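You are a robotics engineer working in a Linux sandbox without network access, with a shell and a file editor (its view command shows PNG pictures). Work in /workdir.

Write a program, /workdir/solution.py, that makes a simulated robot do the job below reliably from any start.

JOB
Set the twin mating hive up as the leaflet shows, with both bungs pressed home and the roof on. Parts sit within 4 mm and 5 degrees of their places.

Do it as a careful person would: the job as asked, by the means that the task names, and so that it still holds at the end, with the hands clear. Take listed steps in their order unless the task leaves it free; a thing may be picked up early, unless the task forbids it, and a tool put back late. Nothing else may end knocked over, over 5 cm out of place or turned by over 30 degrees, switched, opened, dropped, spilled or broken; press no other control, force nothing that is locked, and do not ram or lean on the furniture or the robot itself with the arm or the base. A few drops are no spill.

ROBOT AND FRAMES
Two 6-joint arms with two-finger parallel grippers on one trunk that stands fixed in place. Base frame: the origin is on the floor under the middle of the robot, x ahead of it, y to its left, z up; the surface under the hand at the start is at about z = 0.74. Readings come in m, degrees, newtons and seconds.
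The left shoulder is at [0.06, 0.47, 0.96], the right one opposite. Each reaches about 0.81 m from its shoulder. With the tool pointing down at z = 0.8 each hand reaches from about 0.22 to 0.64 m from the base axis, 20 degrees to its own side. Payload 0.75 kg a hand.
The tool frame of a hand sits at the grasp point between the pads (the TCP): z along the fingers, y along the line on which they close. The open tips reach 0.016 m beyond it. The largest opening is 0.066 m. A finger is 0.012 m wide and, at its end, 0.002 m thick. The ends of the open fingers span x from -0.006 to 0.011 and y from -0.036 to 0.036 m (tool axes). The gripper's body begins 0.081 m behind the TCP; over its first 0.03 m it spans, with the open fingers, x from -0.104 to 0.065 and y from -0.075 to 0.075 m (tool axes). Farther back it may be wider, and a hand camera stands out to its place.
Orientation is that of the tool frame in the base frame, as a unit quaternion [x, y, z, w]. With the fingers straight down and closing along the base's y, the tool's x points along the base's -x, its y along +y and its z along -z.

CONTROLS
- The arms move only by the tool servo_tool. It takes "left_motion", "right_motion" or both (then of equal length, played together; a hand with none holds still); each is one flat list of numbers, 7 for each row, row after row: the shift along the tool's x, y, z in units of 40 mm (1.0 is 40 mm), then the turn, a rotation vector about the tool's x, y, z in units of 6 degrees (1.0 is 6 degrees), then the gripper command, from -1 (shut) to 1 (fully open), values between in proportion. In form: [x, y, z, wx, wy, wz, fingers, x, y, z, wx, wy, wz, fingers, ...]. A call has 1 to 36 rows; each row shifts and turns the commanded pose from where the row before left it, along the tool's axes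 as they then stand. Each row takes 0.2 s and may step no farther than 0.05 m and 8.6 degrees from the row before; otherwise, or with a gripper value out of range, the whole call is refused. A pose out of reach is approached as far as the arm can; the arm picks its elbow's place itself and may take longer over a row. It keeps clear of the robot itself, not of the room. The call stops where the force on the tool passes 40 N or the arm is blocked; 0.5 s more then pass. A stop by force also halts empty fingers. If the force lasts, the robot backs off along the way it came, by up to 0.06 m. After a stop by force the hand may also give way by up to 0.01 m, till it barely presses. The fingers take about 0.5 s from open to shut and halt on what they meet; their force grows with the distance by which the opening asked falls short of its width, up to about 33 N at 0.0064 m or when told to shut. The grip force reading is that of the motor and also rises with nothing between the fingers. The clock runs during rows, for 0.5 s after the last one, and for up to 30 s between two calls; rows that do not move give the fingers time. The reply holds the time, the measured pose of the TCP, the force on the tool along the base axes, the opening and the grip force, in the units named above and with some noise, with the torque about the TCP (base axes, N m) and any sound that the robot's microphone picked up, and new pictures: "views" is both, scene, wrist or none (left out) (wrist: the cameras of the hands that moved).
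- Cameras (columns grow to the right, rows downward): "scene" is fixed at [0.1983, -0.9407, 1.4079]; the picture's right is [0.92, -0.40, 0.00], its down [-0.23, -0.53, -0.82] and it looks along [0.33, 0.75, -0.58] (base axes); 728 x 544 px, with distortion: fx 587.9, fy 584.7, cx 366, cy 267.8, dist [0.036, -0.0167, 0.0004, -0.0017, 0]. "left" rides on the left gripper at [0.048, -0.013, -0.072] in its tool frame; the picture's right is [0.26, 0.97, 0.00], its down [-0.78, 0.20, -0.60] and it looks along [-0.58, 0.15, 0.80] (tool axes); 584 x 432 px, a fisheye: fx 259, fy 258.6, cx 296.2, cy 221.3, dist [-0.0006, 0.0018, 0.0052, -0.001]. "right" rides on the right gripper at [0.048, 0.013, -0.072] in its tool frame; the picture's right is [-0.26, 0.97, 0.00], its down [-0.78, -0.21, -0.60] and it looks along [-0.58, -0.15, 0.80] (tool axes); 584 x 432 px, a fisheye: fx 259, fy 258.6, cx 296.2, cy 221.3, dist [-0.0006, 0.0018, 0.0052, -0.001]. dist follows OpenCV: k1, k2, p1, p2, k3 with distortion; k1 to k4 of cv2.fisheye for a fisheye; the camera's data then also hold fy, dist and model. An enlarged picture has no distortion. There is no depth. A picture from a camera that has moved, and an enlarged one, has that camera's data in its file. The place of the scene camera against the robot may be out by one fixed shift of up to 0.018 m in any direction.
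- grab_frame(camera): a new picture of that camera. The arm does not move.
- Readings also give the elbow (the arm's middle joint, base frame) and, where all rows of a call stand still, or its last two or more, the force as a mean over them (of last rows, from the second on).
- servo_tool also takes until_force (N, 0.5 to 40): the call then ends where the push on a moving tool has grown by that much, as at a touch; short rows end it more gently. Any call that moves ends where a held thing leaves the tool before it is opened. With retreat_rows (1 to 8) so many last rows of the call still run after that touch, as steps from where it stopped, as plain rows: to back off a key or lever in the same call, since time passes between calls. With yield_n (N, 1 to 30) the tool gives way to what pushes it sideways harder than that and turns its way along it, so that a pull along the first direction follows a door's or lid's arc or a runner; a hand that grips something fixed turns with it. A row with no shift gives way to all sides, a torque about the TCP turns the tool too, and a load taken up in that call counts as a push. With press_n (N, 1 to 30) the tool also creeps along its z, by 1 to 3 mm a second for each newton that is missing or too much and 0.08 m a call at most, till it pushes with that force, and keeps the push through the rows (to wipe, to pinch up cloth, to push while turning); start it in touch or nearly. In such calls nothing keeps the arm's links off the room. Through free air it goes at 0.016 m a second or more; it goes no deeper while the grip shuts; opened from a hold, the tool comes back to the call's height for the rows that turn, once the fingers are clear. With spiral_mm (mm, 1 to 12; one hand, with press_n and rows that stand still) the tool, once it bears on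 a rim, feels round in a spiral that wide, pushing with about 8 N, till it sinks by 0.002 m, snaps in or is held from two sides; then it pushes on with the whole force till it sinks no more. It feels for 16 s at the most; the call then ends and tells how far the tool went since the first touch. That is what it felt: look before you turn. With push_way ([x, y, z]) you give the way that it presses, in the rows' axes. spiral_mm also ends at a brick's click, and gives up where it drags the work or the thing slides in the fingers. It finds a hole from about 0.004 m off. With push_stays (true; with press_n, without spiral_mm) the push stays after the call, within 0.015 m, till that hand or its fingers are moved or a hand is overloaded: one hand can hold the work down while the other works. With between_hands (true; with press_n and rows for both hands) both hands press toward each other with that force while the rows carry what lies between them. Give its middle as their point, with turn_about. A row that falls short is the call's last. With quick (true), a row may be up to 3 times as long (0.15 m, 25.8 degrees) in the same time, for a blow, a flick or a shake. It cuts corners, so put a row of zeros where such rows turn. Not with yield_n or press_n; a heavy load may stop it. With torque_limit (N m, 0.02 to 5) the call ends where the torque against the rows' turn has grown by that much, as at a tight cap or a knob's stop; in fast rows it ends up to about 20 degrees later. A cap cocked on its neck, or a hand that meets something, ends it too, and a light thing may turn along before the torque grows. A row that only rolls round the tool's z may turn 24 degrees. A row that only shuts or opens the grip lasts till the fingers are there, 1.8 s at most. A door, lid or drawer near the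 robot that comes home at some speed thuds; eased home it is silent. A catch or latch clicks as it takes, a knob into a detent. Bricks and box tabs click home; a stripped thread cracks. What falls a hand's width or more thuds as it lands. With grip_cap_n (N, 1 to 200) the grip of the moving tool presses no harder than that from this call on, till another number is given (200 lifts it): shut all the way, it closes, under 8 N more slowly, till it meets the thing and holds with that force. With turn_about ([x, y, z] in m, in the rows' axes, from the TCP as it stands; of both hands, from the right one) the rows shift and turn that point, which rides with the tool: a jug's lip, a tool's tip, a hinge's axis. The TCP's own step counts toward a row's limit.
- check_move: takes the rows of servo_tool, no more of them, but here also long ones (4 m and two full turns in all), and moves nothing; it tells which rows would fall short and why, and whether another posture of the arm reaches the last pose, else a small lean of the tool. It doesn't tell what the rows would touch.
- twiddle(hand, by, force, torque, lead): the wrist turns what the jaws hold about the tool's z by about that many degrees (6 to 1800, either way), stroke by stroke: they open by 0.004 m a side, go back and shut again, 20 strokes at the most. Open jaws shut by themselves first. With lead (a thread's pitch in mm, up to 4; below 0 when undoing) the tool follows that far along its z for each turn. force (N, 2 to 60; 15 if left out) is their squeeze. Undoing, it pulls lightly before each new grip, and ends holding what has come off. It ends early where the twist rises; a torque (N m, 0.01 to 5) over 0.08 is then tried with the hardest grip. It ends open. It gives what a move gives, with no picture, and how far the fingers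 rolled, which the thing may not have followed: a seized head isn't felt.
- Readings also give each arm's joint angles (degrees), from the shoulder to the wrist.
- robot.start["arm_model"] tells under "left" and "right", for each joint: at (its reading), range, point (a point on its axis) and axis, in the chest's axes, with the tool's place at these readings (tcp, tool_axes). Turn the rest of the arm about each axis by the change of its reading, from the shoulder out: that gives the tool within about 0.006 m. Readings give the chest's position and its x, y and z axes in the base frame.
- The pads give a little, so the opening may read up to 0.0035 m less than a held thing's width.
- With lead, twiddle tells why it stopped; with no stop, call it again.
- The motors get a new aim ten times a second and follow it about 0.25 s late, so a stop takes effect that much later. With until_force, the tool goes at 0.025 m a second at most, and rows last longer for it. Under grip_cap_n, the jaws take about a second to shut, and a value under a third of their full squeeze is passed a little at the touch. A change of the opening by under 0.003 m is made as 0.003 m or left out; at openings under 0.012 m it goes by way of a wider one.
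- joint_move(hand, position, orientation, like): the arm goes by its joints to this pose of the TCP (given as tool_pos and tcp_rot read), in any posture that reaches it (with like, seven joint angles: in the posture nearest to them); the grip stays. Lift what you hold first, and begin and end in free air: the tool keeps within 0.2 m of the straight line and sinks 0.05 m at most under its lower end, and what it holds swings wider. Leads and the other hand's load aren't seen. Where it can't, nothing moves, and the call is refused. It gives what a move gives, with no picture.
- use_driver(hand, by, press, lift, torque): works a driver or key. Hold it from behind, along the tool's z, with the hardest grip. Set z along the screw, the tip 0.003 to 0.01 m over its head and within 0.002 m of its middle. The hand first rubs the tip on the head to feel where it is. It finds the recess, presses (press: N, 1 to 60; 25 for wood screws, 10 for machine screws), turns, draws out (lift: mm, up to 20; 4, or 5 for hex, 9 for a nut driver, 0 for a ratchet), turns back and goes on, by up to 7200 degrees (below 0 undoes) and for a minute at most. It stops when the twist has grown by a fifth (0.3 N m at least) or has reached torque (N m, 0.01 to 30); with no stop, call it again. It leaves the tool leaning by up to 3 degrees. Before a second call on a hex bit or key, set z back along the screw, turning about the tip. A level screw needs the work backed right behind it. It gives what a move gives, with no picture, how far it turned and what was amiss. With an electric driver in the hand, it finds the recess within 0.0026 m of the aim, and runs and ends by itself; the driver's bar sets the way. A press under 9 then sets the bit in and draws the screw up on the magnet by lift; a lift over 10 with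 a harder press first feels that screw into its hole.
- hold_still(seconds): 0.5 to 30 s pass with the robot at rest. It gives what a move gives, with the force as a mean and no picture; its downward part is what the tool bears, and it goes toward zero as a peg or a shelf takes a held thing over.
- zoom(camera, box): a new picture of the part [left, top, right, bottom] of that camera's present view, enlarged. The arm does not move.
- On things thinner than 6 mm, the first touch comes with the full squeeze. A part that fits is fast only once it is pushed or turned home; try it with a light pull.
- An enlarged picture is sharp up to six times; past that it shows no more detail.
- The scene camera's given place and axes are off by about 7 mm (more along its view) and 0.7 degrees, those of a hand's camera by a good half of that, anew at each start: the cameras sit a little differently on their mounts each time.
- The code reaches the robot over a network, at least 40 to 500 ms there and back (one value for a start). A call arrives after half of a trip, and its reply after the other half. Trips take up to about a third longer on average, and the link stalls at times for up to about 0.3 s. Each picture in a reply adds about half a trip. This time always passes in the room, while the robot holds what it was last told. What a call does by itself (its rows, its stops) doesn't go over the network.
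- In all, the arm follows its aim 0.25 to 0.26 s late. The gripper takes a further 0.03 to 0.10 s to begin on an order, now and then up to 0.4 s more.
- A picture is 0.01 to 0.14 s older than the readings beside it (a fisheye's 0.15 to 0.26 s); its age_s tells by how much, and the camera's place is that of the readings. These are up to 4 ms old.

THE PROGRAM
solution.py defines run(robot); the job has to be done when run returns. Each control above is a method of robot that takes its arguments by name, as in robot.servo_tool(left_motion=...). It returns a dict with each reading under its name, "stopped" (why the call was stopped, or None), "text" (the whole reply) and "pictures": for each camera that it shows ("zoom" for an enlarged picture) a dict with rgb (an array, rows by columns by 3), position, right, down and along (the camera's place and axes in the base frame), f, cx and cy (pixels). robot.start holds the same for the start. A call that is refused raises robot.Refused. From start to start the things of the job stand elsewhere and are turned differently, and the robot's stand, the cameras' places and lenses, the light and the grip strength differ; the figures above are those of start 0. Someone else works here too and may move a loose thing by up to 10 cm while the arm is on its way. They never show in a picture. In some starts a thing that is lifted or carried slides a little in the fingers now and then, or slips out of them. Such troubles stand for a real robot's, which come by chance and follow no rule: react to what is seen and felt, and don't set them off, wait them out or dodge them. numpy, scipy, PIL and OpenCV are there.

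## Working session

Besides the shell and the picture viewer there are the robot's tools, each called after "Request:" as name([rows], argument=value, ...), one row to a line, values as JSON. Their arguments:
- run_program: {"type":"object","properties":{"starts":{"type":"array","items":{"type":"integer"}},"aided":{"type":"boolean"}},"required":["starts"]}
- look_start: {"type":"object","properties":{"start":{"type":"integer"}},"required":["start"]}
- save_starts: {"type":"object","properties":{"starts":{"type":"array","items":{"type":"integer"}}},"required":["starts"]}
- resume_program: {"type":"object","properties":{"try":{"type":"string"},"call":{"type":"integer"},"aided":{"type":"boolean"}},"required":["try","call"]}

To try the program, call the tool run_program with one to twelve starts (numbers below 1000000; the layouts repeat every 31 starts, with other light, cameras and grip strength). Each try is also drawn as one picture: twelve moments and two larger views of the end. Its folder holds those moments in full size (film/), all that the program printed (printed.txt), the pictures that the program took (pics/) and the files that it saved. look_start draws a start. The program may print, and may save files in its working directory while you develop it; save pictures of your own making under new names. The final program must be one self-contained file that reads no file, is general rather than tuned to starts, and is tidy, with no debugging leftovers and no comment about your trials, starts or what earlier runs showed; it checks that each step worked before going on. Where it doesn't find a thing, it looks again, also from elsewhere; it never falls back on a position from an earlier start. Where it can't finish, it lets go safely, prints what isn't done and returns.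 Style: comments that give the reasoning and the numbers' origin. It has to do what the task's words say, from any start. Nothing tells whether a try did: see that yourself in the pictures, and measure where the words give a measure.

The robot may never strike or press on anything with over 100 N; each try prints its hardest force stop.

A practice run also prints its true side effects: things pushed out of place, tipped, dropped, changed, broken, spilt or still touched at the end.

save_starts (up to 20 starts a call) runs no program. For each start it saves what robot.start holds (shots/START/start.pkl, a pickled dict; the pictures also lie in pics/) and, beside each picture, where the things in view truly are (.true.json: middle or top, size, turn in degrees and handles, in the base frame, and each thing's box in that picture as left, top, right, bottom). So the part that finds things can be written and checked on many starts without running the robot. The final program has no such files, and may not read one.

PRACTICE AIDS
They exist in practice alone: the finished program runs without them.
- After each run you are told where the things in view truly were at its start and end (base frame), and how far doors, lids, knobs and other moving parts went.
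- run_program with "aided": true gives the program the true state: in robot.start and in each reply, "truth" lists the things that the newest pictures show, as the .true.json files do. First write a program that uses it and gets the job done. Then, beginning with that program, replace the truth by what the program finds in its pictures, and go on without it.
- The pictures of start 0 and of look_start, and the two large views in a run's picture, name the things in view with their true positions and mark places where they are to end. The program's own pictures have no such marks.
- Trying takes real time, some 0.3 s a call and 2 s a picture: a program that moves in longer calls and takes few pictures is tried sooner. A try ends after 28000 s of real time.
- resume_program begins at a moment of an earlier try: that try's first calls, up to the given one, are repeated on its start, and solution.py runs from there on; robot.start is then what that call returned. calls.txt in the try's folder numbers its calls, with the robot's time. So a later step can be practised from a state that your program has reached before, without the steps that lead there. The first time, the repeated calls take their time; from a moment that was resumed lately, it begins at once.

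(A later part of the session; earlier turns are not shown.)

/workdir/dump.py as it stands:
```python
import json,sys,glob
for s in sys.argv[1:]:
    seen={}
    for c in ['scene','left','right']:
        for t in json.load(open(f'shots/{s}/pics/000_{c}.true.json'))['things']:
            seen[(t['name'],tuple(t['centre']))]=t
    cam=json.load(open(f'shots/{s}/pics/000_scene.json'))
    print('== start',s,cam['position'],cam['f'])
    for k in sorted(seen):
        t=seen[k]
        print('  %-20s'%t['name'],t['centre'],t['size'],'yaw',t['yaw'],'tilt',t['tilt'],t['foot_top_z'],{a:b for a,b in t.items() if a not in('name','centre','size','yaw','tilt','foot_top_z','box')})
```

View /workdir/runs/003_start0/film.png

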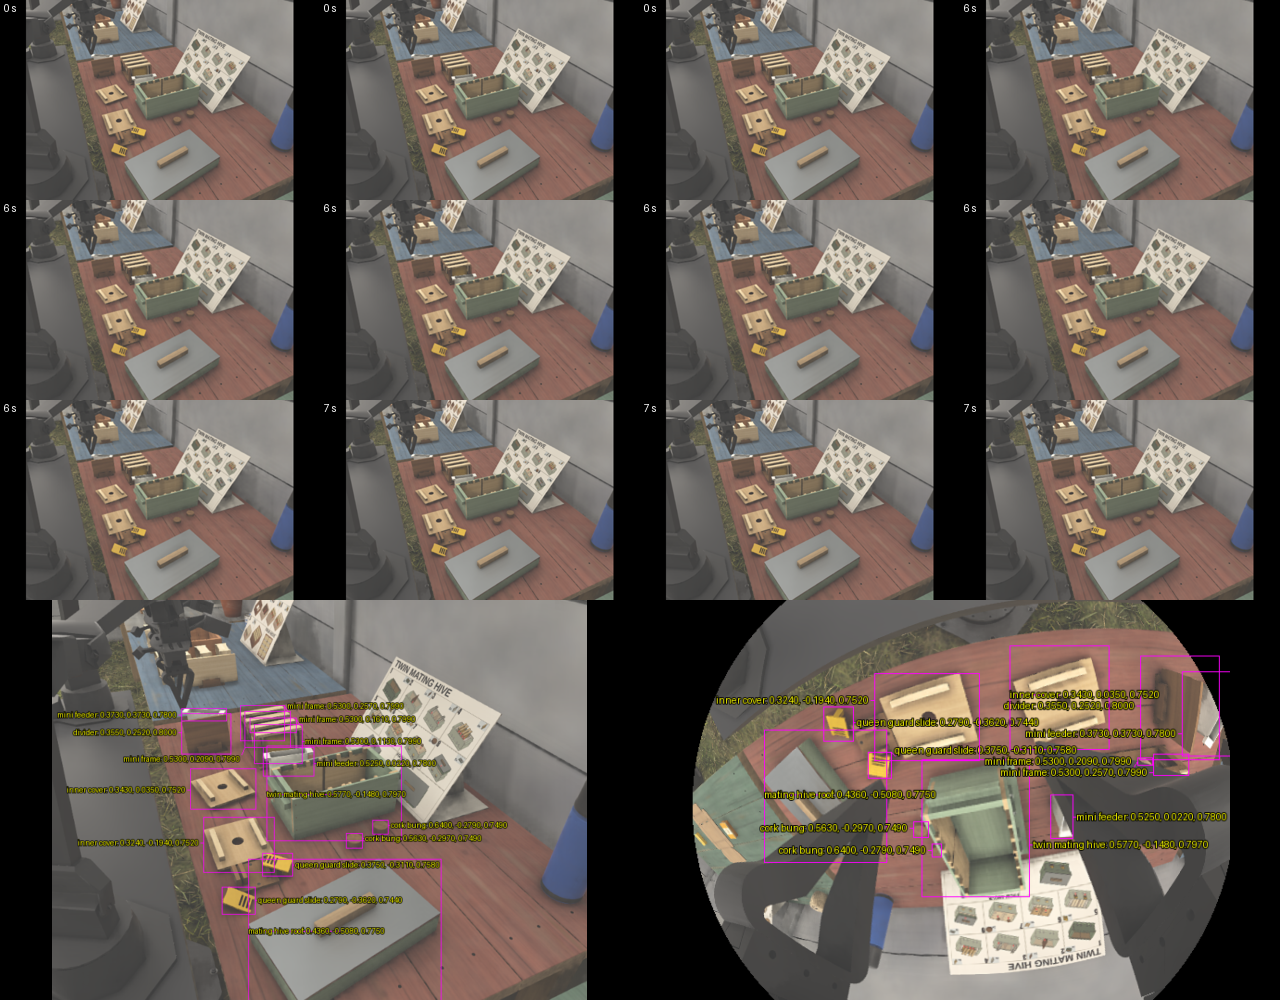

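View /workdir/runs/003_start0/pics/001_zoom.png

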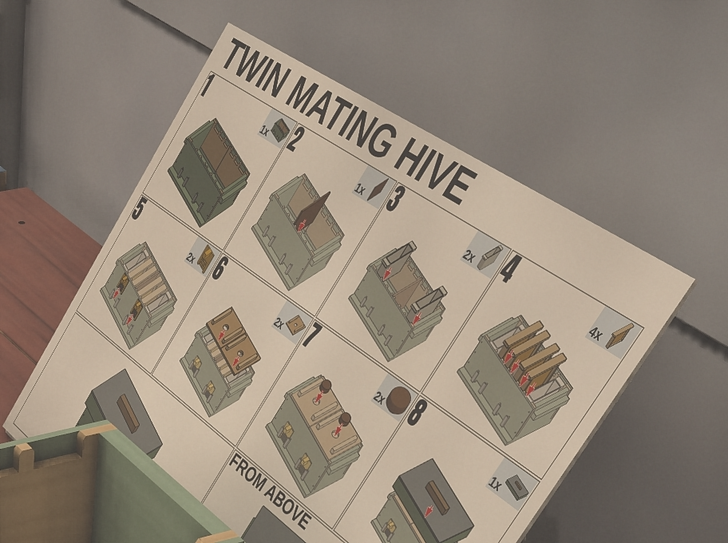

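View /workdir/runs/003_start0/pics/002_zoom.png

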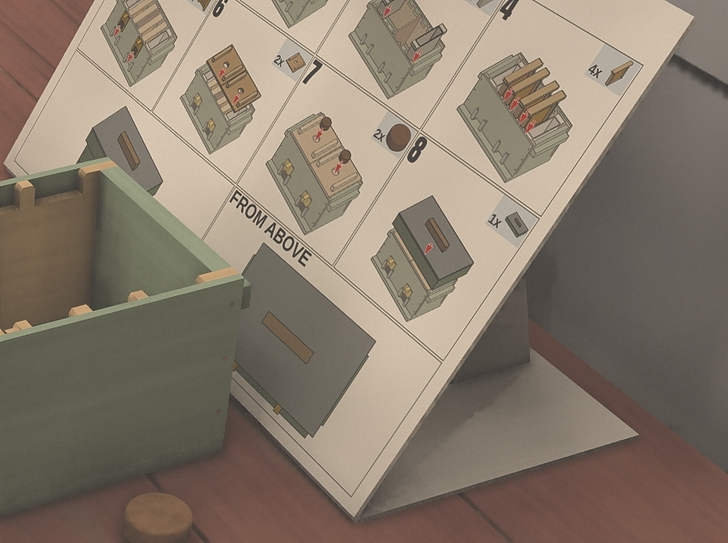

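View /workdir/runs/003_start0/pics/008_zoom.png

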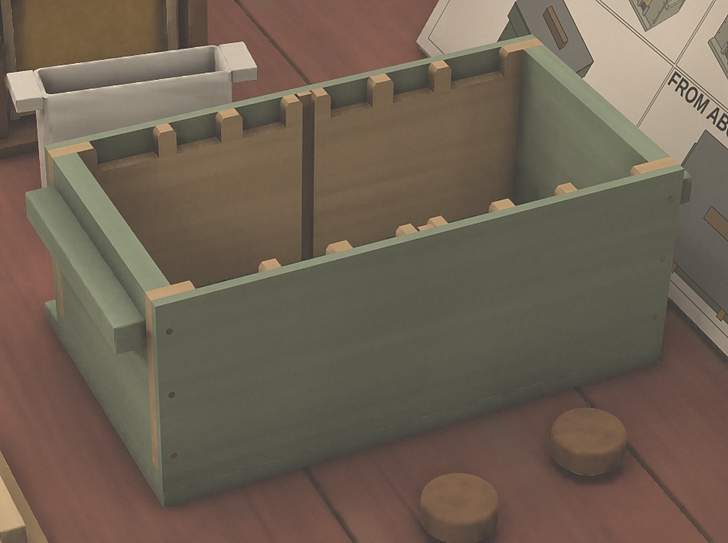

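View /workdir/runs/003_start0/pics/009_zoom.png

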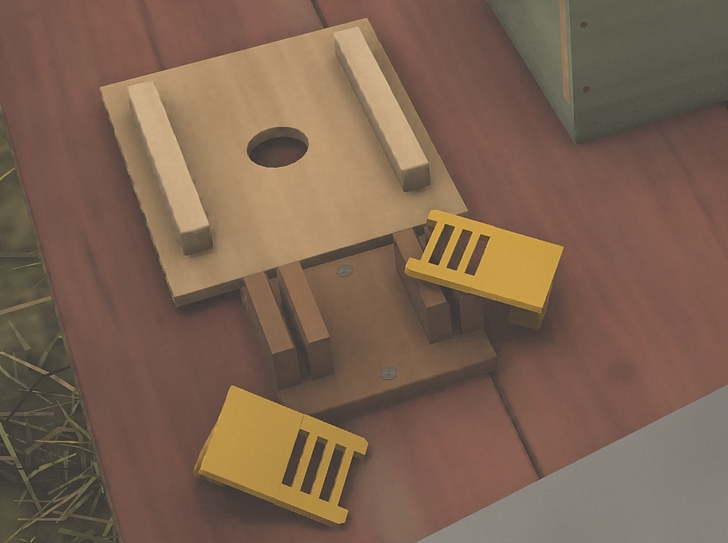

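View /workdir/runs/003_start0/pics/011_zoom.png

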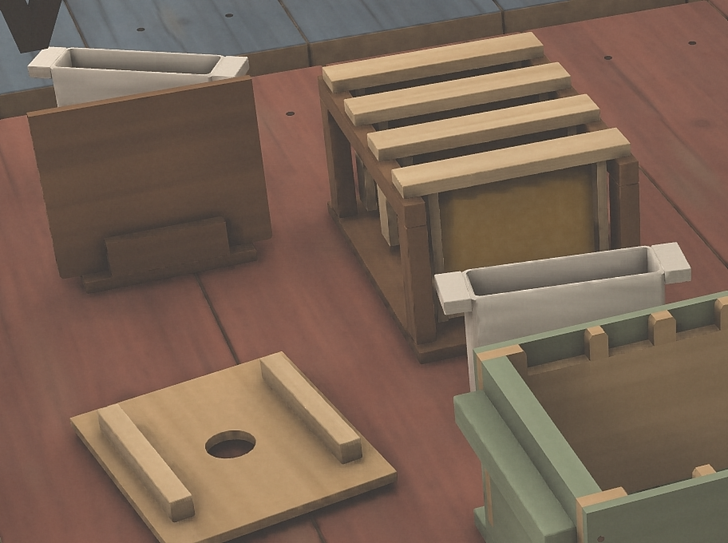

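```bash
cd /workdir; python3 dump.py 10 11 12 13 14 15 16 17 18 19 | grep -v "mini frame"; cat > mont.py <<'E'
import sys
from PIL import Image
def mont(files,out,cols=2,scale=1.0):
    ims=[Image.open(f).convert('RGB') for f in files]
    w=int(max(i.width for i in ims)*scale);h=int(max(i.height for i in ims)*scale)
    rows=(len(ims)+cols-1)//cols
    M=Image.new('RGB',(w*cols,h*rows))
    for k,i in enumerate(ims):
        M.paste(i.resize((int(i.width*scale),int(i.height*scale)),Image.LANCZOS),((k%cols)*w,(k//cols)*h))
    M.save(out)
if __name__=='__main__':
    mont(sys.argv[4:],sys.argv[1],int(sys.argv[2]),float(sys.argv[3]))
E
mkdir -p v; python3 mont.py v/a.png 3 0.8 shots/{2,3,4,5,6,7,8,9,10}/pics/000_scene.png;python3 mont.py v/b.png 3 0.8 shots/{11,12,13,14,15,16,17,18,19}/pics/000_scene.png
```

```text
== start 10 [0.1825, -0.826, 1.5169] 621.4
  cork bung            [0.583, -0.156, 0.749] [0.035, 0.035, 0.019] yaw -6.0 tilt 0 [0.74, 0.759] {}
  cork bung            [0.699, 0.157, 0.749] [0.035, 0.035, 0.019] yaw 94.0 tilt 0 [0.74, 0.759] {}
  divider              [0.405, 0.402, 0.8] [0.127, 0.006, 0.104] yaw 0.0 tilt 0 [0.748, 0.852] {}
  inner cover          [0.368, 0.154, 0.752] [0.122, 0.141, 0.024] yaw 1.0 tilt 0 [0.74, 0.763] {}
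  inner cover          [0.384, -0.012, 0.752] [0.122, 0.141, 0.024] yaw -2.0 tilt 0 [0.74, 0.763] {}
  mating hive roof     [0.583, -0.369, 0.775] [0.29, 0.166, 0.07] yaw 53.0 tilt 0 [0.74, 0.81] {}
  mini feeder          [0.359, 0.268, 0.78] [0.132, 0.032, 0.08] yaw 2.0 tilt 0 [0.74, 0.82] {}
  mini feeder          [0.392, 0.346, 0.78] [0.132, 0.032, 0.08] yaw 5.0 tilt 0 [0.74, 0.82] {}
  queen guard slide    [0.291, -0.173, 0.744] [0.04, 0.024, 0.055] yaw 171.0 tilt 64 [0.722, 0.767] {}
  queen guard slide    [0.317, -0.248, 0.744] [0.04, 0.024, 0.055] yaw -162.0 tilt 64 [0.722, 0.767] {}
  twin mating hive     [0.555, 0.061, 0.797] [0.298, 0.164, 0.115] yaw -91.0 tilt 0 [0.74, 0.855] {}
== start 11 [-0.4651, 1.0498, 2.0237] 732.5
  cork bung            [0.365, -0.392, 0.749] [0.035, 0.035, 0.019] yaw -133.0 tilt 0 [0.74, 0.759] {}
  cork bung            [0.496, -0.143, 0.749] [0.035, 0.035, 0.019] yaw 26.0 tilt 0 [0.74, 0.759] {}
  divider              [0.355, 0.252, 0.8] [0.127, 0.006, 0.104] yaw 0.0 tilt 0 [0.748, 0.852] {}
  inner cover          [0.332, -0.008, 0.752] [0.122, 0.141, 0.024] yaw 0.0 tilt 0 [0.74, 0.763] {}
  inner cover          [0.34, -0.181, 0.752] [0.122, 0.141, 0.024] yaw 5.0 tilt 0 [0.74, 0.763] {}
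  mating hive roof     [0.576, -0.537, 0.775] [0.29, 0.166, 0.07] yaw 13.0 tilt 0 [0.74, 0.81] {}
  mini feeder          [0.309, 0.163, 0.78] [0.132, 0.032, 0.08] yaw -129.0 tilt 0 [0.74, 0.82] {}
  mini feeder          [0.572, 0.356, 0.78] [0.132, 0.032, 0.08] yaw 33.0 tilt 0 [0.74, 0.82] {}
  queen guard slide    [0.289, -0.305, 0.775] [0.04, 0.024, 0.055] yaw -90.0 tilt 3 [0.747, 0.803] {}
  queen guard slide    [0.464, -0.338, 0.744] [0.04, 0.024, 0.055] yaw -177.0 tilt 64 [0.722, 0.767] {}
  twin mating hive     [0.565, 0.0, 0.797] [0.298, 0.164, 0.115] yaw -179.0 tilt 0 [0.74, 0.855] {}
== start 12 [0.2523, 0.7632, 1.4115] 606.0
  cork bung            [0.536, -0.249, 0.749] [0.035, 0.035, 0.019] yaw -146.0 tilt 0 [0.74, 0.759] {}
  cork bung            [0.61, -0.25, 0.749] [0.035, 0.035, 0.019] yaw -47.0 tilt 0 [0.74, 0.759] {}
  divider              [0.355, 0.302, 0.8] [0.127, 0.006, 0.104] yaw 0.0 tilt 0 [0.748, 0.852] {}
  inner cover          [0.307, 0.05, 0.752] [0.122, 0.141, 0.024] yaw 6.0 tilt 0 [0.74, 0.763] {}
  inner cover          [0.328, -0.126, 0.752] [0.122, 0.141, 0.024] yaw 4.0 tilt 0 [0.74, 0.763] {}
  mating hive roof     [0.43, -0.473, 0.775] [0.29, 0.166, 0.07] yaw 121.0 tilt 0 [0.74, 0.81] {}
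  mini feeder          [0.321, 0.36, 0.78] [0.132, 0.032, 0.08] yaw -163.0 tilt 0 [0.74, 0.82] {}
  mini feeder          [0.337, 0.175, 0.78] [0.132, 0.032, 0.08] yaw -173.0 tilt 0 [0.74, 0.82] {}
  queen guard slide    [0.289, -0.255, 0.775] [0.04, 0.024, 0.055] yaw -90.0 tilt 3 [0.747, 0.803] {}
  queen guard slide    [0.42, -0.242, 0.744] [0.04, 0.024, 0.055] yaw 58.0 tilt 64 [0.722, 0.767] {}
  twin mating hive     [0.507, -0.05, 0.797] [0.298, 0.164, 0.115] yaw -91.0 tilt 0 [0.74, 0.855] {}
== start 13 [-0.2154, -0.8121, 1.9046] 732.5
  cork bung            [0.582, -0.197, 0.749] [0.035, 0.035, 0.019] yaw -154.0 tilt 0 [0.74, 0.759] {}
  cork bung            [0.647, -0.21, 0.749] [0.035, 0.035, 0.019] yaw -137.0 tilt 0 [0.74, 0.759] {}
  divider              [0.355, 0.352, 0.8] [0.127, 0.006, 0.104] yaw 0.0 tilt 0 [0.748, 0.852] {}
  inner cover          [0.339, 0.099, 0.752] [0.122, 0.141, 0.024] yaw 4.0 tilt 0 [0.74, 0.763] {}
  inner cover          [0.341, -0.083, 0.752] [0.122, 0.141, 0.024] yaw -12.0 tilt 0 [0.74, 0.763] {}
  mating hive roof     [0.529, -0.409, 0.775] [0.29, 0.166, 0.07] yaw 40.0 tilt 0 [0.74, 0.81] {}
  mini feeder          [0.335, 0.255, 0.78] [0.132, 0.032, 0.08] yaw -117.0 tilt 0 [0.74, 0.82] {}
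  mini feeder          [0.574, 0.434, 0.78] [0.132, 0.032, 0.08] yaw 30.0 tilt 0 [0.74, 0.82] {}
  queen guard slide    [0.271, -0.253, 0.752] [0.04, 0.024, 0.055] yaw -151.0 tilt 90 [0.728, 0.775] {}
  queen guard slide    [0.435, -0.2, 0.744] [0.04, 0.024, 0.055] yaw 82.0 tilt 64 [0.722, 0.767] {}
  twin mating hive     [0.516, 0.002, 0.797] [0.298, 0.164, 0.115] yaw -89.0 tilt 0 [0.74, 0.855] {}
== start 14 [-0.1781, -0.7433, 1.788] 732.5
  cork bung            [0.511, -0.169, 0.749] [0.035, 0.035, 0.019] yaw 116.0 tilt 0 [0.74, 0.759] {}
  cork bung            [0.6, -0.165, 0.749] [0.035, 0.035, 0.019] yaw -139.0 tilt 0 [0.74, 0.759] {}
  divider              [0.355, 0.452, 0.8] [0.127, 0.006, 0.104] yaw 0.0 tilt 0 [0.748, 0.852] {}
  inner cover          [0.305, 0.192, 0.752] [0.122, 0.141, 0.024] yaw 0.0 tilt 0 [0.74, 0.763] {}
  inner cover          [0.327, 0.016, 0.752] [0.122, 0.141, 0.024] yaw -6.0 tilt 0 [0.74, 0.763] {}
  mating hive roof     [0.479, -0.321, 0.775] [0.29, 0.166, 0.07] yaw -1.0 tilt 0 [0.74, 0.81] {}
  mini feeder          [0.346, 0.564, 0.78] [0.132, 0.032, 0.08] yaw -55.0 tilt 0 [0.74, 0.82] {}
  mini feeder          [0.373, 0.354, 0.78] [0.132, 0.032, 0.08] yaw 12.0 tilt 0 [0.74, 0.82] {}
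  queen guard slide    [0.315, -0.19, 0.744] [0.04, 0.024, 0.055] yaw -109.0 tilt 64 [0.722, 0.767] {}
  queen guard slide    [0.349, -0.105, 0.775] [0.04, 0.024, 0.055] yaw -90.0 tilt 3 [0.747, 0.803] {}
  twin mating hive     [0.559, 0.079, 0.797] [0.298, 0.164, 0.115] yaw -62.0 tilt 0 [0.74, 0.855] {}
== start 15 [-0.0246, -0.8519, 1.8812] 732.5
  cork bung            [0.526, -0.245, 0.749] [0.035, 0.035, 0.019] yaw -100.0 tilt 0 [0.74, 0.759] {}
  cork bung            [0.599, -0.274, 0.749] [0.035, 0.035, 0.019] yaw -28.0 tilt 0 [0.74, 0.759] {}
  divider              [0.405, 0.302, 0.8] [0.127, 0.006, 0.104] yaw 0.0 tilt 0 [0.748, 0.852] {}
  inner cover          [0.398, -0.128, 0.752] [0.122, 0.141, 0.024] yaw 91.0 tilt 0 [0.74, 0.763] {}
  inner cover          [0.402, 0.041, 0.752] [0.122, 0.141, 0.024] yaw -29.0 tilt 0 [0.74, 0.763] {}
  mating hive roof     [0.593, -0.44, 0.775] [0.29, 0.166, 0.07] yaw 161.0 tilt 0 [0.74, 0.81] {}
  mini feeder          [0.544, 0.448, 0.78] [0.132, 0.032, 0.08] yaw -89.0 tilt 0 [0.74, 0.82] {}
  mini feeder          [0.608, 0.452, 0.78] [0.132, 0.032, 0.08] yaw -103.0 tilt 0 [0.74, 0.82] {}
  queen guard slide    [0.313, -0.271, 0.744] [0.04, 0.024, 0.055] yaw -168.0 tilt 64 [0.722, 0.767] {}
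  queen guard slide    [0.429, -0.24, 0.757] [0.04, 0.024, 0.055] yaw 50.0 tilt 100 [0.738, 0.776] {}
  twin mating hive     [0.63, -0.05, 0.797] [0.298, 0.164, 0.115] yaw 97.0 tilt 0 [0.74, 0.855] {}
== start 16 [-0.2804, -1.2482, 1.8546] 732.5
  comb section         [0.369, 0.972, 0.794] [0.108, 0.048, 0.108] yaw -89.0 tilt 0 [0.74, 0.848] {}
  cork bung            [0.541, -0.259, 0.749] [0.035, 0.035, 0.019] yaw 173.0 tilt 0 [0.74, 0.759] {}
  cork bung            [0.616, -0.249, 0.749] [0.035, 0.035, 0.019] yaw 89.0 tilt 0 [0.74, 0.759] {}
  divider              [0.405, 0.302, 0.8] [0.127, 0.006, 0.104] yaw 0.0 tilt 0 [0.748, 0.852] {}
  inner cover          [0.363, -0.137, 0.752] [0.122, 0.141, 0.024] yaw 7.0 tilt 0 [0.74, 0.763] {}
  inner cover          [0.37, 0.044, 0.752] [0.122, 0.141, 0.024] yaw 2.0 tilt 0 [0.74, 0.763] {}
  mating hive roof     [0.582, -0.402, 0.775] [0.29, 0.166, 0.07] yaw 7.0 tilt 0 [0.74, 0.81] {}
  mini feeder          [0.531, 0.085, 0.78] [0.132, 0.032, 0.08] yaw 11.0 tilt 0 [0.74, 0.82] {}
  mini feeder          [0.541, 0.4, 0.78] [0.132, 0.032, 0.08] yaw -93.0 tilt 0 [0.74, 0.82] {}
  queen guard slide    [0.339, -0.255, 0.775] [0.04, 0.024, 0.055] yaw -90.0 tilt 3 [0.747, 0.803] {}
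  queen guard slide    [0.355, -0.331, 0.744] [0.04, 0.024, 0.055] yaw -44.0 tilt 64 [0.722, 0.767] {}
  twin mating hive     [0.619, -0.074, 0.797] [0.298, 0.164, 0.115] yaw 8.0 tilt 0 [0.74, 0.855] {}
== start 17 [-0.2649, -0.9488, 2.2638] 732.5
  cork bung            [0.328, -0.334, 0.749] [0.035, 0.035, 0.019] yaw -50.0 tilt 0 [0.74, 0.759] {}
  cork bung            [0.617, -0.18, 0.749] [0.035, 0.035, 0.019] yaw -151.0 tilt 0 [0.74, 0.759] {}
  divider              [0.355, 0.352, 0.8] [0.127, 0.006, 0.104] yaw 0.0 tilt 0 [0.748, 0.852] {}
  inner cover          [0.335, -0.091, 0.752] [0.122, 0.141, 0.024] yaw 6.0 tilt 0 [0.74, 0.763] {}
  inner cover          [0.374, 0.084, 0.752] [0.122, 0.141, 0.024] yaw 2.0 tilt 0 [0.74, 0.763] {}
  mating hive roof     [0.549, -0.376, 0.775] [0.29, 0.166, 0.07] yaw 3.0 tilt 0 [0.74, 0.81] {}
  mini feeder          [0.339, 0.244, 0.78] [0.132, 0.032, 0.08] yaw -47.0 tilt 0 [0.74, 0.82] {}
  mini feeder          [0.479, 0.49, 0.78] [0.132, 0.032, 0.08] yaw -135.0 tilt 0 [0.74, 0.82] {}
  queen guard slide    [0.32, -0.238, 0.752] [0.04, 0.024, 0.055] yaw -87.0 tilt 62 [0.726, 0.778] {}
  queen guard slide    [0.429, -0.193, 0.744] [0.04, 0.024, 0.055] yaw -21.0 tilt 64 [0.722, 0.767] {}
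  twin mating hive     [0.551, 0.014, 0.797] [0.298, 0.164, 0.115] yaw -93.0 tilt 0 [0.74, 0.855] {}
== start 18 [-0.1394, -0.9581, 2.3219] 732.5
  cork bung            [0.514, -0.002, 0.749] [0.035, 0.035, 0.019] yaw 72.0 tilt 0 [0.74, 0.759] {}
  cork bung            [0.596, -0.15, 0.749] [0.035, 0.035, 0.019] yaw -121.0 tilt 0 [0.74, 0.759] {}
  divider              [0.405, 0.402, 0.8] [0.127, 0.006, 0.104] yaw 0.0 tilt 0 [0.748, 0.852] {}
  inner cover          [0.356, 0.158, 0.752] [0.122, 0.141, 0.024] yaw -174.0 tilt 0 [0.74, 0.763] {}
  inner cover          [0.383, -0.033, 0.752] [0.122, 0.141, 0.024] yaw 0.0 tilt 0 [0.74, 0.763] {}
  mating hive roof     [0.607, -0.369, 0.775] [0.29, 0.166, 0.07] yaw 155.0 tilt 0 [0.74, 0.81] {}
  mini feeder          [0.383, 0.317, 0.78] [0.132, 0.032, 0.08] yaw -163.0 tilt 0 [0.74, 0.82] {}
  mini feeder          [0.419, 0.496, 0.78] [0.132, 0.032, 0.08] yaw 27.0 tilt 0 [0.74, 0.82] {}
  queen guard slide    [0.341, -0.24, 0.744] [0.04, 0.024, 0.055] yaw -133.0 tilt 64 [0.722, 0.767] {}
  queen guard slide    [0.577, -0.086, 0.744] [0.04, 0.024, 0.055] yaw 155.0 tilt 64 [0.722, 0.767] {}
  twin mating hive     [0.617, 0.132, 0.797] [0.298, 0.164, 0.115] yaw 176.0 tilt 0 [0.74, 0.855] {}
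== start 19 [0.0289, 0.6002, 1.8372] 539.6
  comb section         [0.369, 0.872, 0.794] [0.108, 0.048, 0.108] yaw -89.0 tilt 0 [0.74, 0.848] {}
  cork bung            [0.475, -0.328, 0.749] [0.035, 0.035, 0.019] yaw 118.0 tilt 0 [0.74, 0.759] {}
  cork bung            [0.663, -0.392, 0.749] [0.035, 0.035, 0.019] yaw 149.0 tilt 0 [0.74, 0.759] {}
  divider              [0.405, 0.202, 0.8] [0.127, 0.006, 0.104] yaw 0.0 tilt 0 [0.748, 0.852] {}
  inner cover          [0.395, -0.211, 0.752] [0.122, 0.141, 0.024] yaw 7.0 tilt 0 [0.74, 0.763] {}
  inner cover          [0.414, -0.041, 0.752] [0.122, 0.141, 0.024] yaw 96.0 tilt 0 [0.74, 0.763] {}
  mating hive roof     [0.522, -0.6, 0.775] [0.29, 0.166, 0.07] yaw -180.0 tilt 0 [0.74, 0.81] {}
  mini feeder          [0.346, 0.108, 0.78] [0.132, 0.032, 0.08] yaw -56.0 tilt 0 [0.74, 0.82] {}
  mini feeder          [0.409, 0.337, 0.78] [0.132, 0.032, 0.08] yaw -72.0 tilt 0 [0.74, 0.82] {}
  queen guard slide    [0.31, -0.36, 0.747] [0.04, 0.024, 0.055] yaw 150.0 tilt 69 [0.721, 0.772] {}
  queen guard slide    [0.324, -0.406, 0.744] [0.04, 0.024, 0.055] yaw 24.0 tilt 64 [0.722, 0.767] {}
  twin mating hive     [0.651, -0.155, 0.797] [0.298, 0.164, 0.115] yaw -104.0 tilt 0 [0.74, 0.855] {}
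```

View /workdir/v/a.png

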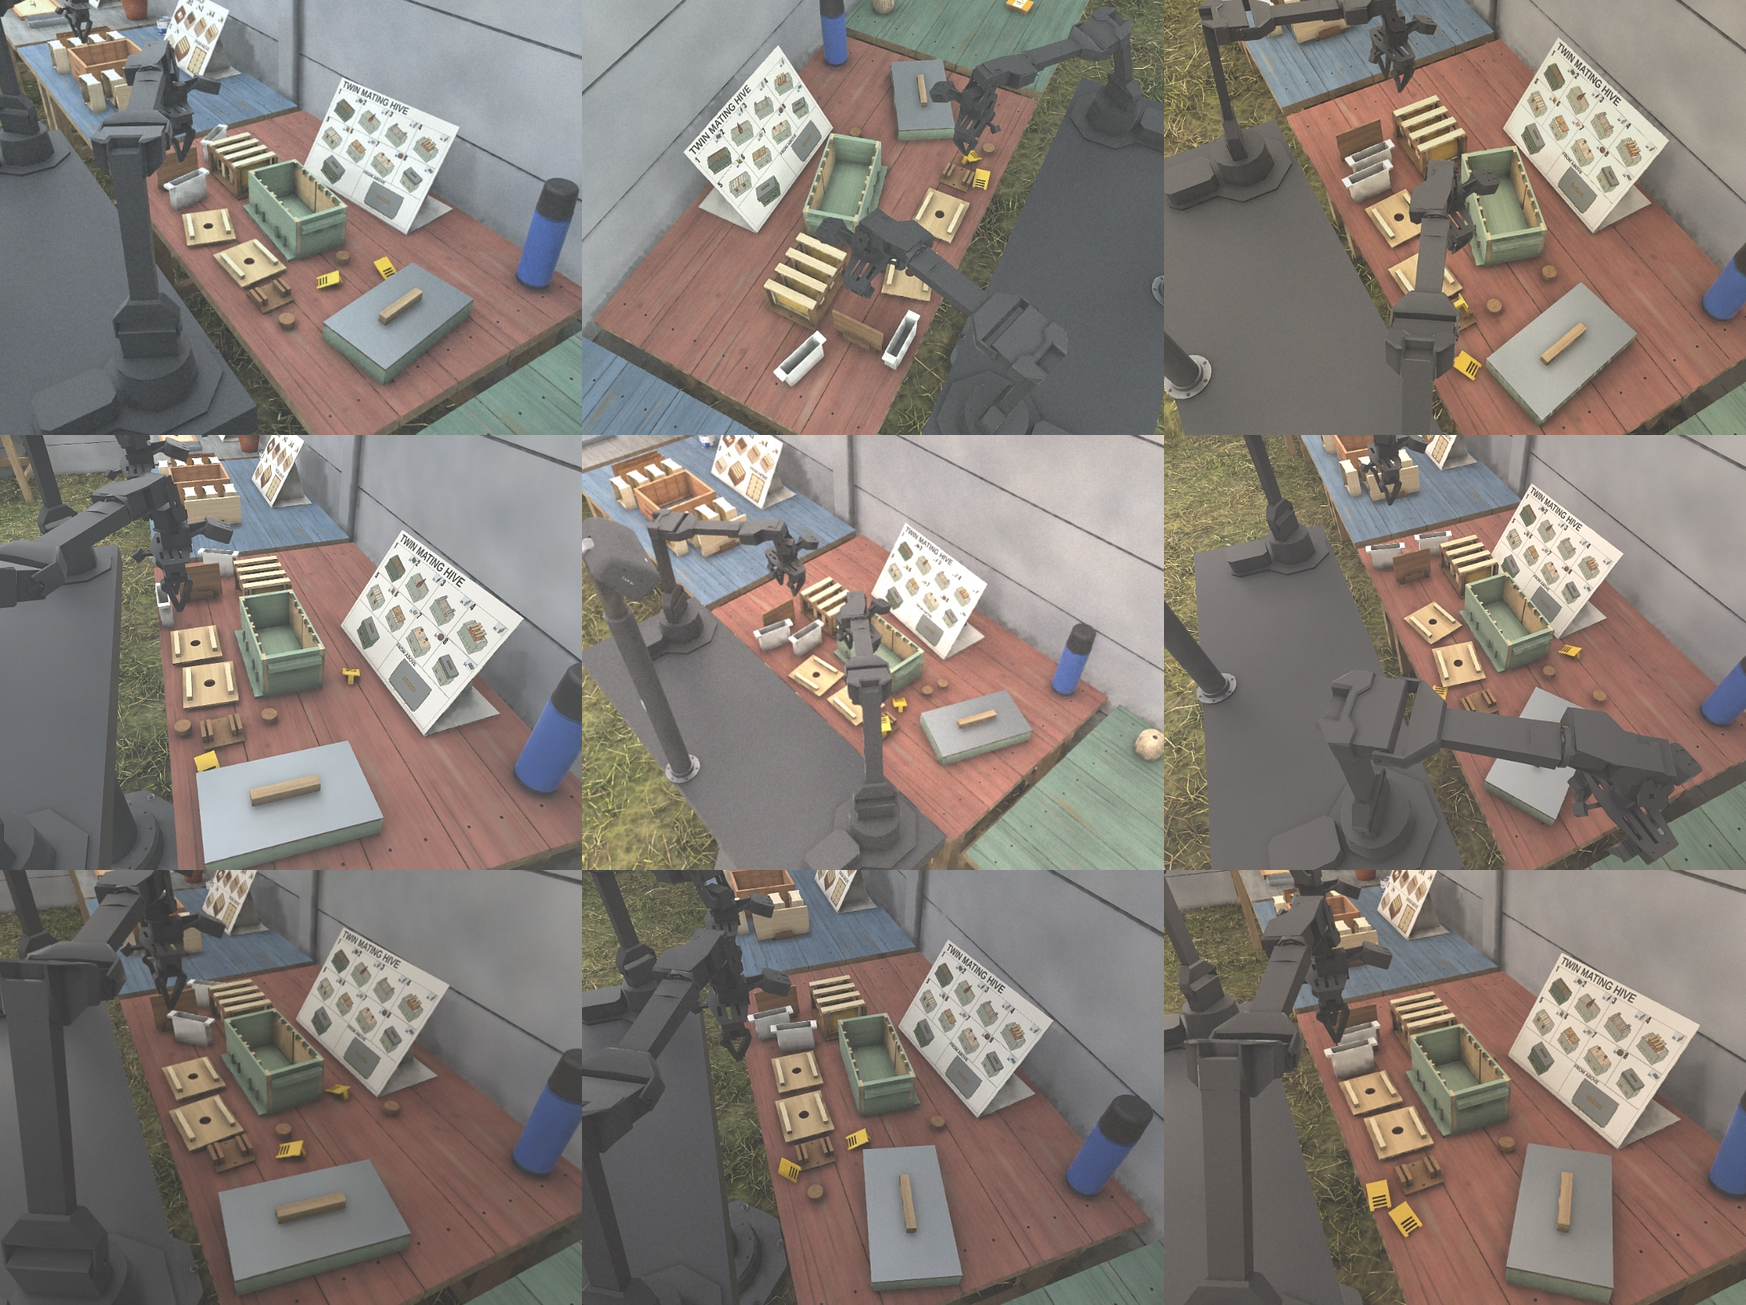

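View /workdir/v/b.png

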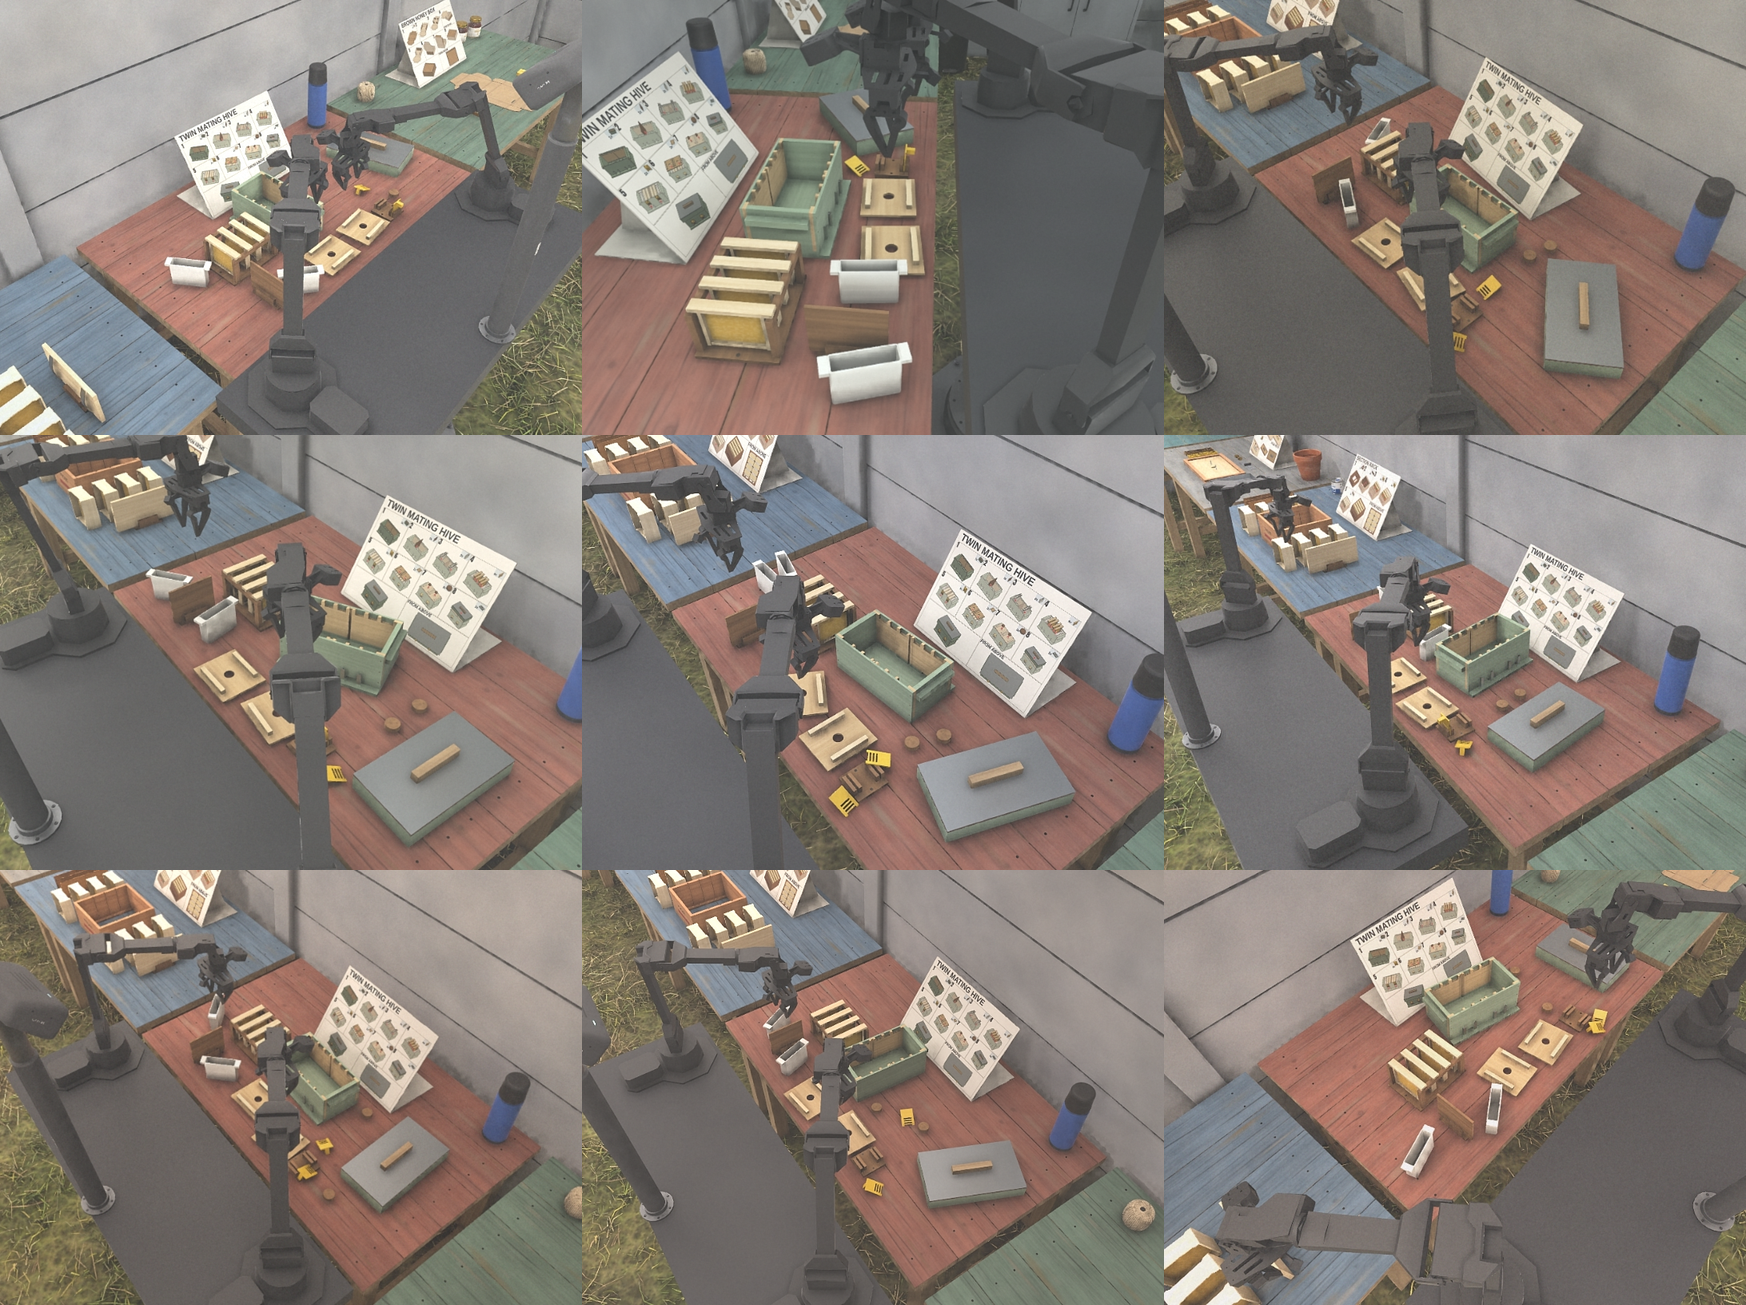

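```bash
cd /workdir
cat > solution.py <<'E'
import numpy as np, os, sys, time, pickle
from scipy.spatial.transform import Rotation as Rot
def pose(r,h):
    return np.array(r[h+'_tool_pos']),Rot.from_quat(r[h+'_tcp_rot']).as_matrix()
def rows(p0,R0,p1,R1,g,step=0.03,ang=6):
    rv=Rot.from_matrix(R0.T@R1).as_rotvec()
    n=max(1,int(np.ceil(max(np.linalg.norm(p1-p0)/step,np.degrees(np.linalg.norm(rv))/ang))))
    out=[];R=R0
    for i in range(n):
        out+=list(R.T@(p1-p0)/n/0.04)+list(np.degrees(rv)/n/6)+[g]
        R=R@Rot.from_rotvec(rv/n).as_matrix()
    return [float(x) for x in out]
def run(robot):
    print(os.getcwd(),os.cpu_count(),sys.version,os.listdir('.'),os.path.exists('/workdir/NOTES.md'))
    t=time.time();a=np.random.rand(1000,1000);a@a;print('mm',time.time()-t)
    r=robot.start
    print(r['truth'] if 'truth' in r else None)
    r=robot.hold_still(seconds=1);print(r['text'])
    p,R=pose(r,'right')
    for k in range(3):
        r=robot.servo_tool(right_motion=[0,0,0,0,0,0,1]);print(r['right_tool_pos'],r['right_tcp_rot'],r['t'])
    for k in range(4):
        r=robot.servo_tool(right_motion=[0,0.025,0,0,0,0,1]);print(r['right_tool_pos'],r['right_tcp_rot'],r['t'])
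    for k in range(4):
        r=robot.servo_tool(right_motion=[0,-0.5,0,0,0,0,1]);print(r['right_tool_pos'],r['right_tcp_rot'],r['t'])
    for k in range(4):
        r=robot.servo_tool(right_motion=[0,0.5,0,0,0,0,1]);print(r['right_tool_pos'],r['right_tcp_rot'],r['t'])
    print(r['text'])
    print(robot.check_move(right_motion=[-10,0,0,0,0,0,1])['text'])
    for box in ([192,130,400,290],[100,60,484,372],[0,0,584,432],[250,280,440,420],[0,100,200,250]):
        t=time.time();z=robot.zoom(camera='right',box=box);print(z['text'],time.time()-t,{k:v for k,v in z['pictures']['zoom'].items() if k!='rgb'},z['pictures']['zoom']['rgb'].shape, z.keys())
    t=time.time();z=robot.grab_frame(camera='right');print(z['text'],time.time()-t,z.keys())
    for box in ([440,50,560,140],[480,90,600,180],[415,110,535,200],[460,150,580,240],[440,190,560,280],[320,220,440,330]):
        robot.zoom(camera='scene',box=box)
E
```

```text
(no output)
```

Request:
run_program(starts=[1], aided=true)

```text
start 1: the program ran to its end; ended at 22 s after 29 calls; force stops 0; side effects: none; picture: runs/004_start1/film.png
truly, at the start (base frame, m): twin mating hive middle [0.493, -0.088, 0.797], turned -90.0 degrees; divider middle [0.355, 0.252, 0.8], turned 0.0 degrees; mini frame middle [0.53, 0.257, 0.799], turned 0.0 degrees; mini frame middle [0.53, 0.209, 0.799], turned 0.0 degrees; mini frame middle [0.53, 0.161, 0.799], turned 0.0 degrees; mini frame middle [0.53, 0.113, 0.799], turned 0.0 degrees; mini feeder middle [0.456, 0.392, 0.78], turned -158.0 degrees; queen guard slide middle [0.519, -0.266, 0.744], turned -12.0 degrees; inner cover middle [0.308, -0.001, 0.752], turned 174.0 degrees; mini feeder middle [0.342, 0.178, 0.78], turned -32.0 degrees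; queen guard slide middle [0.571, -0.315, 0.744], turned 144.0 degrees; inner cover middle [0.332, -0.182, 0.752], turned 0.0 degrees; mating hive roof middle [0.417, -0.534, 0.775], turned -82.0 degrees; cork bung middle [0.415, -0.334, 0.749], turned -167.0 degrees
truly, at the end (base frame, m): twin mating hive middle [0.493, -0.088, 0.797], turned -90.0 degrees; divider middle [0.355, 0.252, 0.8], turned 0.0 degrees; mini frame middle [0.53, 0.257, 0.799], turned 0.0 degrees; mini frame middle [0.53, 0.209, 0.799], turned 0.0 degrees; mini frame middle [0.53, 0.161, 0.799], turned 0.0 degrees; mini frame middle [0.53, 0.113, 0.799], turned 0.0 degrees; mini feeder middle [0.456, 0.392, 0.78], turned -158.0 degrees; queen guard slide middle [0.519, -0.266, 0.744], turned -12.0 degrees; inner cover middle [0.308, -0.001, 0.752], turned 174.0 degrees; mini feeder middle [0.342, 0.178, 0.78], turned -32.0 degrees; queen guard slide middle [0.571, -0.315, 0.744], turned 144.0 degrees; inner cover middle [0.332, -0.182, 0.752], turned 0.0 degrees; mating hive roof middle [0.417, -0.534, 0.775], turned -82.0 degrees; cork bung middle [0.415, -0.334, 0.749], turned -167.0 degrees
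 -0.354, 1.236]
right joints allow a turn about the tool's z of: [110.0, -230.0]
chest position: [0.0001, 0.0, 0.96]
chest axes: [[1.0, 0.0, 0.0], [0.0, 1.0, 0.0], [0.0, 0.0, 1.0]]
right hand would fall short: row 1 (row 1: the arm is stretched; short by 0.254 m and 0.0 degrees; no clear posture reaches the last pose from here)
2.53 times; it has an f, cx and cy of its own 1.1970877647399902 {'position': array([ 0.2221, -0.083 ,  1.1434]), 'right': array([ 0.2514,  0.9679, -0.0102]), 'down': array([ 0.7802, -0.1965,  0.5938]), 'along': array([ 0.5727, -0.1573, -0.8046]), 'f': 656.5, 'cx': 292.5, 'cy': 325.6, 'age_s': 0.176} (584, 584, 3) dict_keys(['stopped', 'text', '2.53 times; it has an f, cx and cy of its own', 'truth', 'pictures'])
1.02 times; it has an f, cx and cy of its own 1.1507325172424316 {'position': array([ 0.2221, -0.0829,  1.1435]), 'right': array([ 0.2514,  0.9679, -0.0101]), 'down': array([ 0.7802, -0.1965,  0.5938]), 'along': array([ 0.5727, -0.1572, -0.8045]), 'f': 264.6, 'cx': 302.0, 'cy': 303.1, 'age_s': 0.165} (584, 584, 3) dict_keys(['stopped', 'text', '1.02 times; it has an f, cx and cy of its own', 'truth', 'pictures'])
0.53 times; it has an f, cx and cy of its own 1.4372520446777344 {'position': array([ 0.2221, -0.0829,  1.1435]), 'right': array([ 0.2514,  0.9679, -0.01  ]), 'down': array([ 0.7802, -0.1966,  0.5939]), 'along': array([ 0.5728, -0.1572, -0.8045]), 'f': 136.1, 'cx': 291.8, 'cy': 291.8, 'age_s': 0.175} (584, 584, 3) dict_keys(['stopped', 'text', '0.53 times; it has an f, cx and cy of its own', 'truth', 'pictures'])
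2.18 times; it has an f, cx and cy of its own 0.9091041088104248 {'position': array([ 0.2221, -0.0829,  1.1435]), 'right': array([ 0.2514,  0.9679, -0.01  ]), 'down': array([ 0.7801, -0.1966,  0.5939]), 'along': array([ 0.5728, -0.1571, -0.8045]), 'f': 563.5, 'cx': 127.9, 'cy': -89.2, 'age_s': 0.184} (584, 584, 3) dict_keys(['stopped', 'text', '2.18 times; it has an f, cx and cy of its own', 'truth', 'pictures'])
0.53 times; it has an f, cx and cy of its own 1.085282564163208 {'position': array([ 0.2221, -0.0829,  1.1436]), 'right': array([ 0.2514,  0.9679, -0.0099]), 'down': array([ 0.7801, -0.1966,  0.5939]), 'along': array([ 0.5729, -0.1571, -0.8045]), 'f': 136.1, 'cx': 291.8, 'cy': 291.8, 'age_s': 0.184} (584, 584, 3) dict_keys(['stopped', 'text', '0.53 times; it has an f, cx and cy of its own', 'truth', 'pictures'])
taken 1.1900756359100342 dict_keys(['stopped', 'text', 'taken', 'truth', 'pictures'])
```

```bash
cd /workdir; cut -c1-400 runs/004_start1/printed.txt | head -40; ls runs/004_start1/pics | grep png; cd runs/004_start1/pics; python3 /workdir/mont.py /workdir/v/a.png 3 1 $(ls *zoom.png | head -5) $(ls *right.png | tail -1);  python3 /workdir/mont.py /workdir/v/b.png 2 1 $(ls *zoom.png | tail -6)
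```

```text
/workdir/runs/004_start1 2 3.13.15 (main, Aug  5 2026, 12:25:43) [GCC 15.3.0] ['.link', 'solution.py', 'printed.txt', 'pics'] True
mm 0.046875
[{'name': 'twin mating hive', 'centre': [0.493, -0.088, 0.797], 'size': [0.298, 0.164, 0.115], 'yaw': -90.0, 'tilt': 0, 'foot_top_z': [0.74, 0.855]}, {'name': 'divider', 'centre': [0.355, 0.252, 0.8], 'size': [0.127, 0.006, 0.104], 'yaw': 0.0, 'tilt': 0, 'foot_top_z': [0.748, 0.852]}, {'name': 'mini frame', 'centre': [0.53, 0.257, 0.799], 'size': [0.132, 0.022, 0.09], 'yaw': 0.0, 'tilt': 0, 'foot_
t: 1.7
left_tool_pos: [0.3308, 0.123, 1.0118]
left_tcp_rot: [0.002, 1.0, 0.007, -0.005]
left_wrist_force: [0.0, 0.2, -0.7]
left_mean force: [-0.31, 0.53, -0.37]
left_wrist_torque: [-0.05, -0.08, 0.03]
left_grip_width: 0.0659
left_gripper_force: 0.0
left_joint angles: [52.0, 16.9, 0.0, 76.6, 0.1, 87.5, 51.8]
left_elbow: [0.1488, 0.356, 1.2299]
right_tool_pos: [0.2704, -0.0997, 1.0707]
right_tcp_rot: [-0.002, 1.0, -0.006, -0.004]
right_wrist_force: [-1.7, -2.5, -2.3]
right_mean force: [-1.13, -2.51, -1.68]
right_wrist_torque: [0.14, -0.06, -0.02]
right_grip_width: 0.0659
right_gripper_force: 0.0
right_joint angles: [60.4, 14.2, 0.0, 69.3, 0.1, 97.5, 60.1]
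right_elbow: [0.1251, -0.356, 1.236]
chest position: [0.0001, 0.0, 0.96]
chest axes: [[1.0, 0.0, 0.0], [0.0, 1.0, 0.0], [0.0, 0.0, 1.0]]
[0.2704, -0.0996, 1.0708] [-0.002, 1.0, -0.006, -0.004] 2.7
[0.2704, -0.0996, 1.0709] [-0.002, 1.0, -0.006, -0.004] 3.7
[0.2705, -0.0996, 1.0709] [-0.002, 1.0, -0.006, -0.004] 4.7
[0.2704, -0.0996, 1.071] [-0.002, 1.0, -0.006, -0.004] 5.6
[0.2704, -0.0995, 1.0711] [-0.002, 1.0, -0.006, -0.004] 6.6
[0.2701, -0.098, 1.0718] [-0.002, 1.0, -0.005, -0.003] 7.5
[0.2703, -0.0974, 1.0728] [-0.002, 1.0, -0.005, -0.003] 8.7
[0.2707, -0.1125, 1.0658] [-0.001, 1.0, -0.013, -0.008] 9.6
[0.2709, -0.1329, 1.0668] [-0.001, 1.0, -0.012, -0.008] 10.6
[0.2711, -0.1533, 1.0678] [-0.001, 1.0, -0.011, -0.008] 11.6
[0.2709, -0.173, 1.0687] [-0.001, 1.0, -0.011, -0.008] 12.6
[0.2693, -0.1577, 1.0713] [-0.003, 1.0, -0.005, -0.003] 13.6
[0.2701, -0.1381, 1.0714] [-0.003, 1.0, -0.005, -0.003] 14.6
[0.2694, -0.1173, 1.0717] [-0.004, 1.0, -0.005, -0.003] 15.5
[0.2696, -0.0969, 1.0707] [-0.003, 1.0, -0.006, -0.003] 16.5
t: 16.5
000_left.png
000_right.png
000_scene.png
021_zoom.png
022_zoom.png
023_zoom.png
024_zoom.png
025_zoom.png
026_right.png
027_zoom.png
028_zoom.png
029_zoom.png
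030_zoom.png
031_zoom.png
032_zoom.png
```

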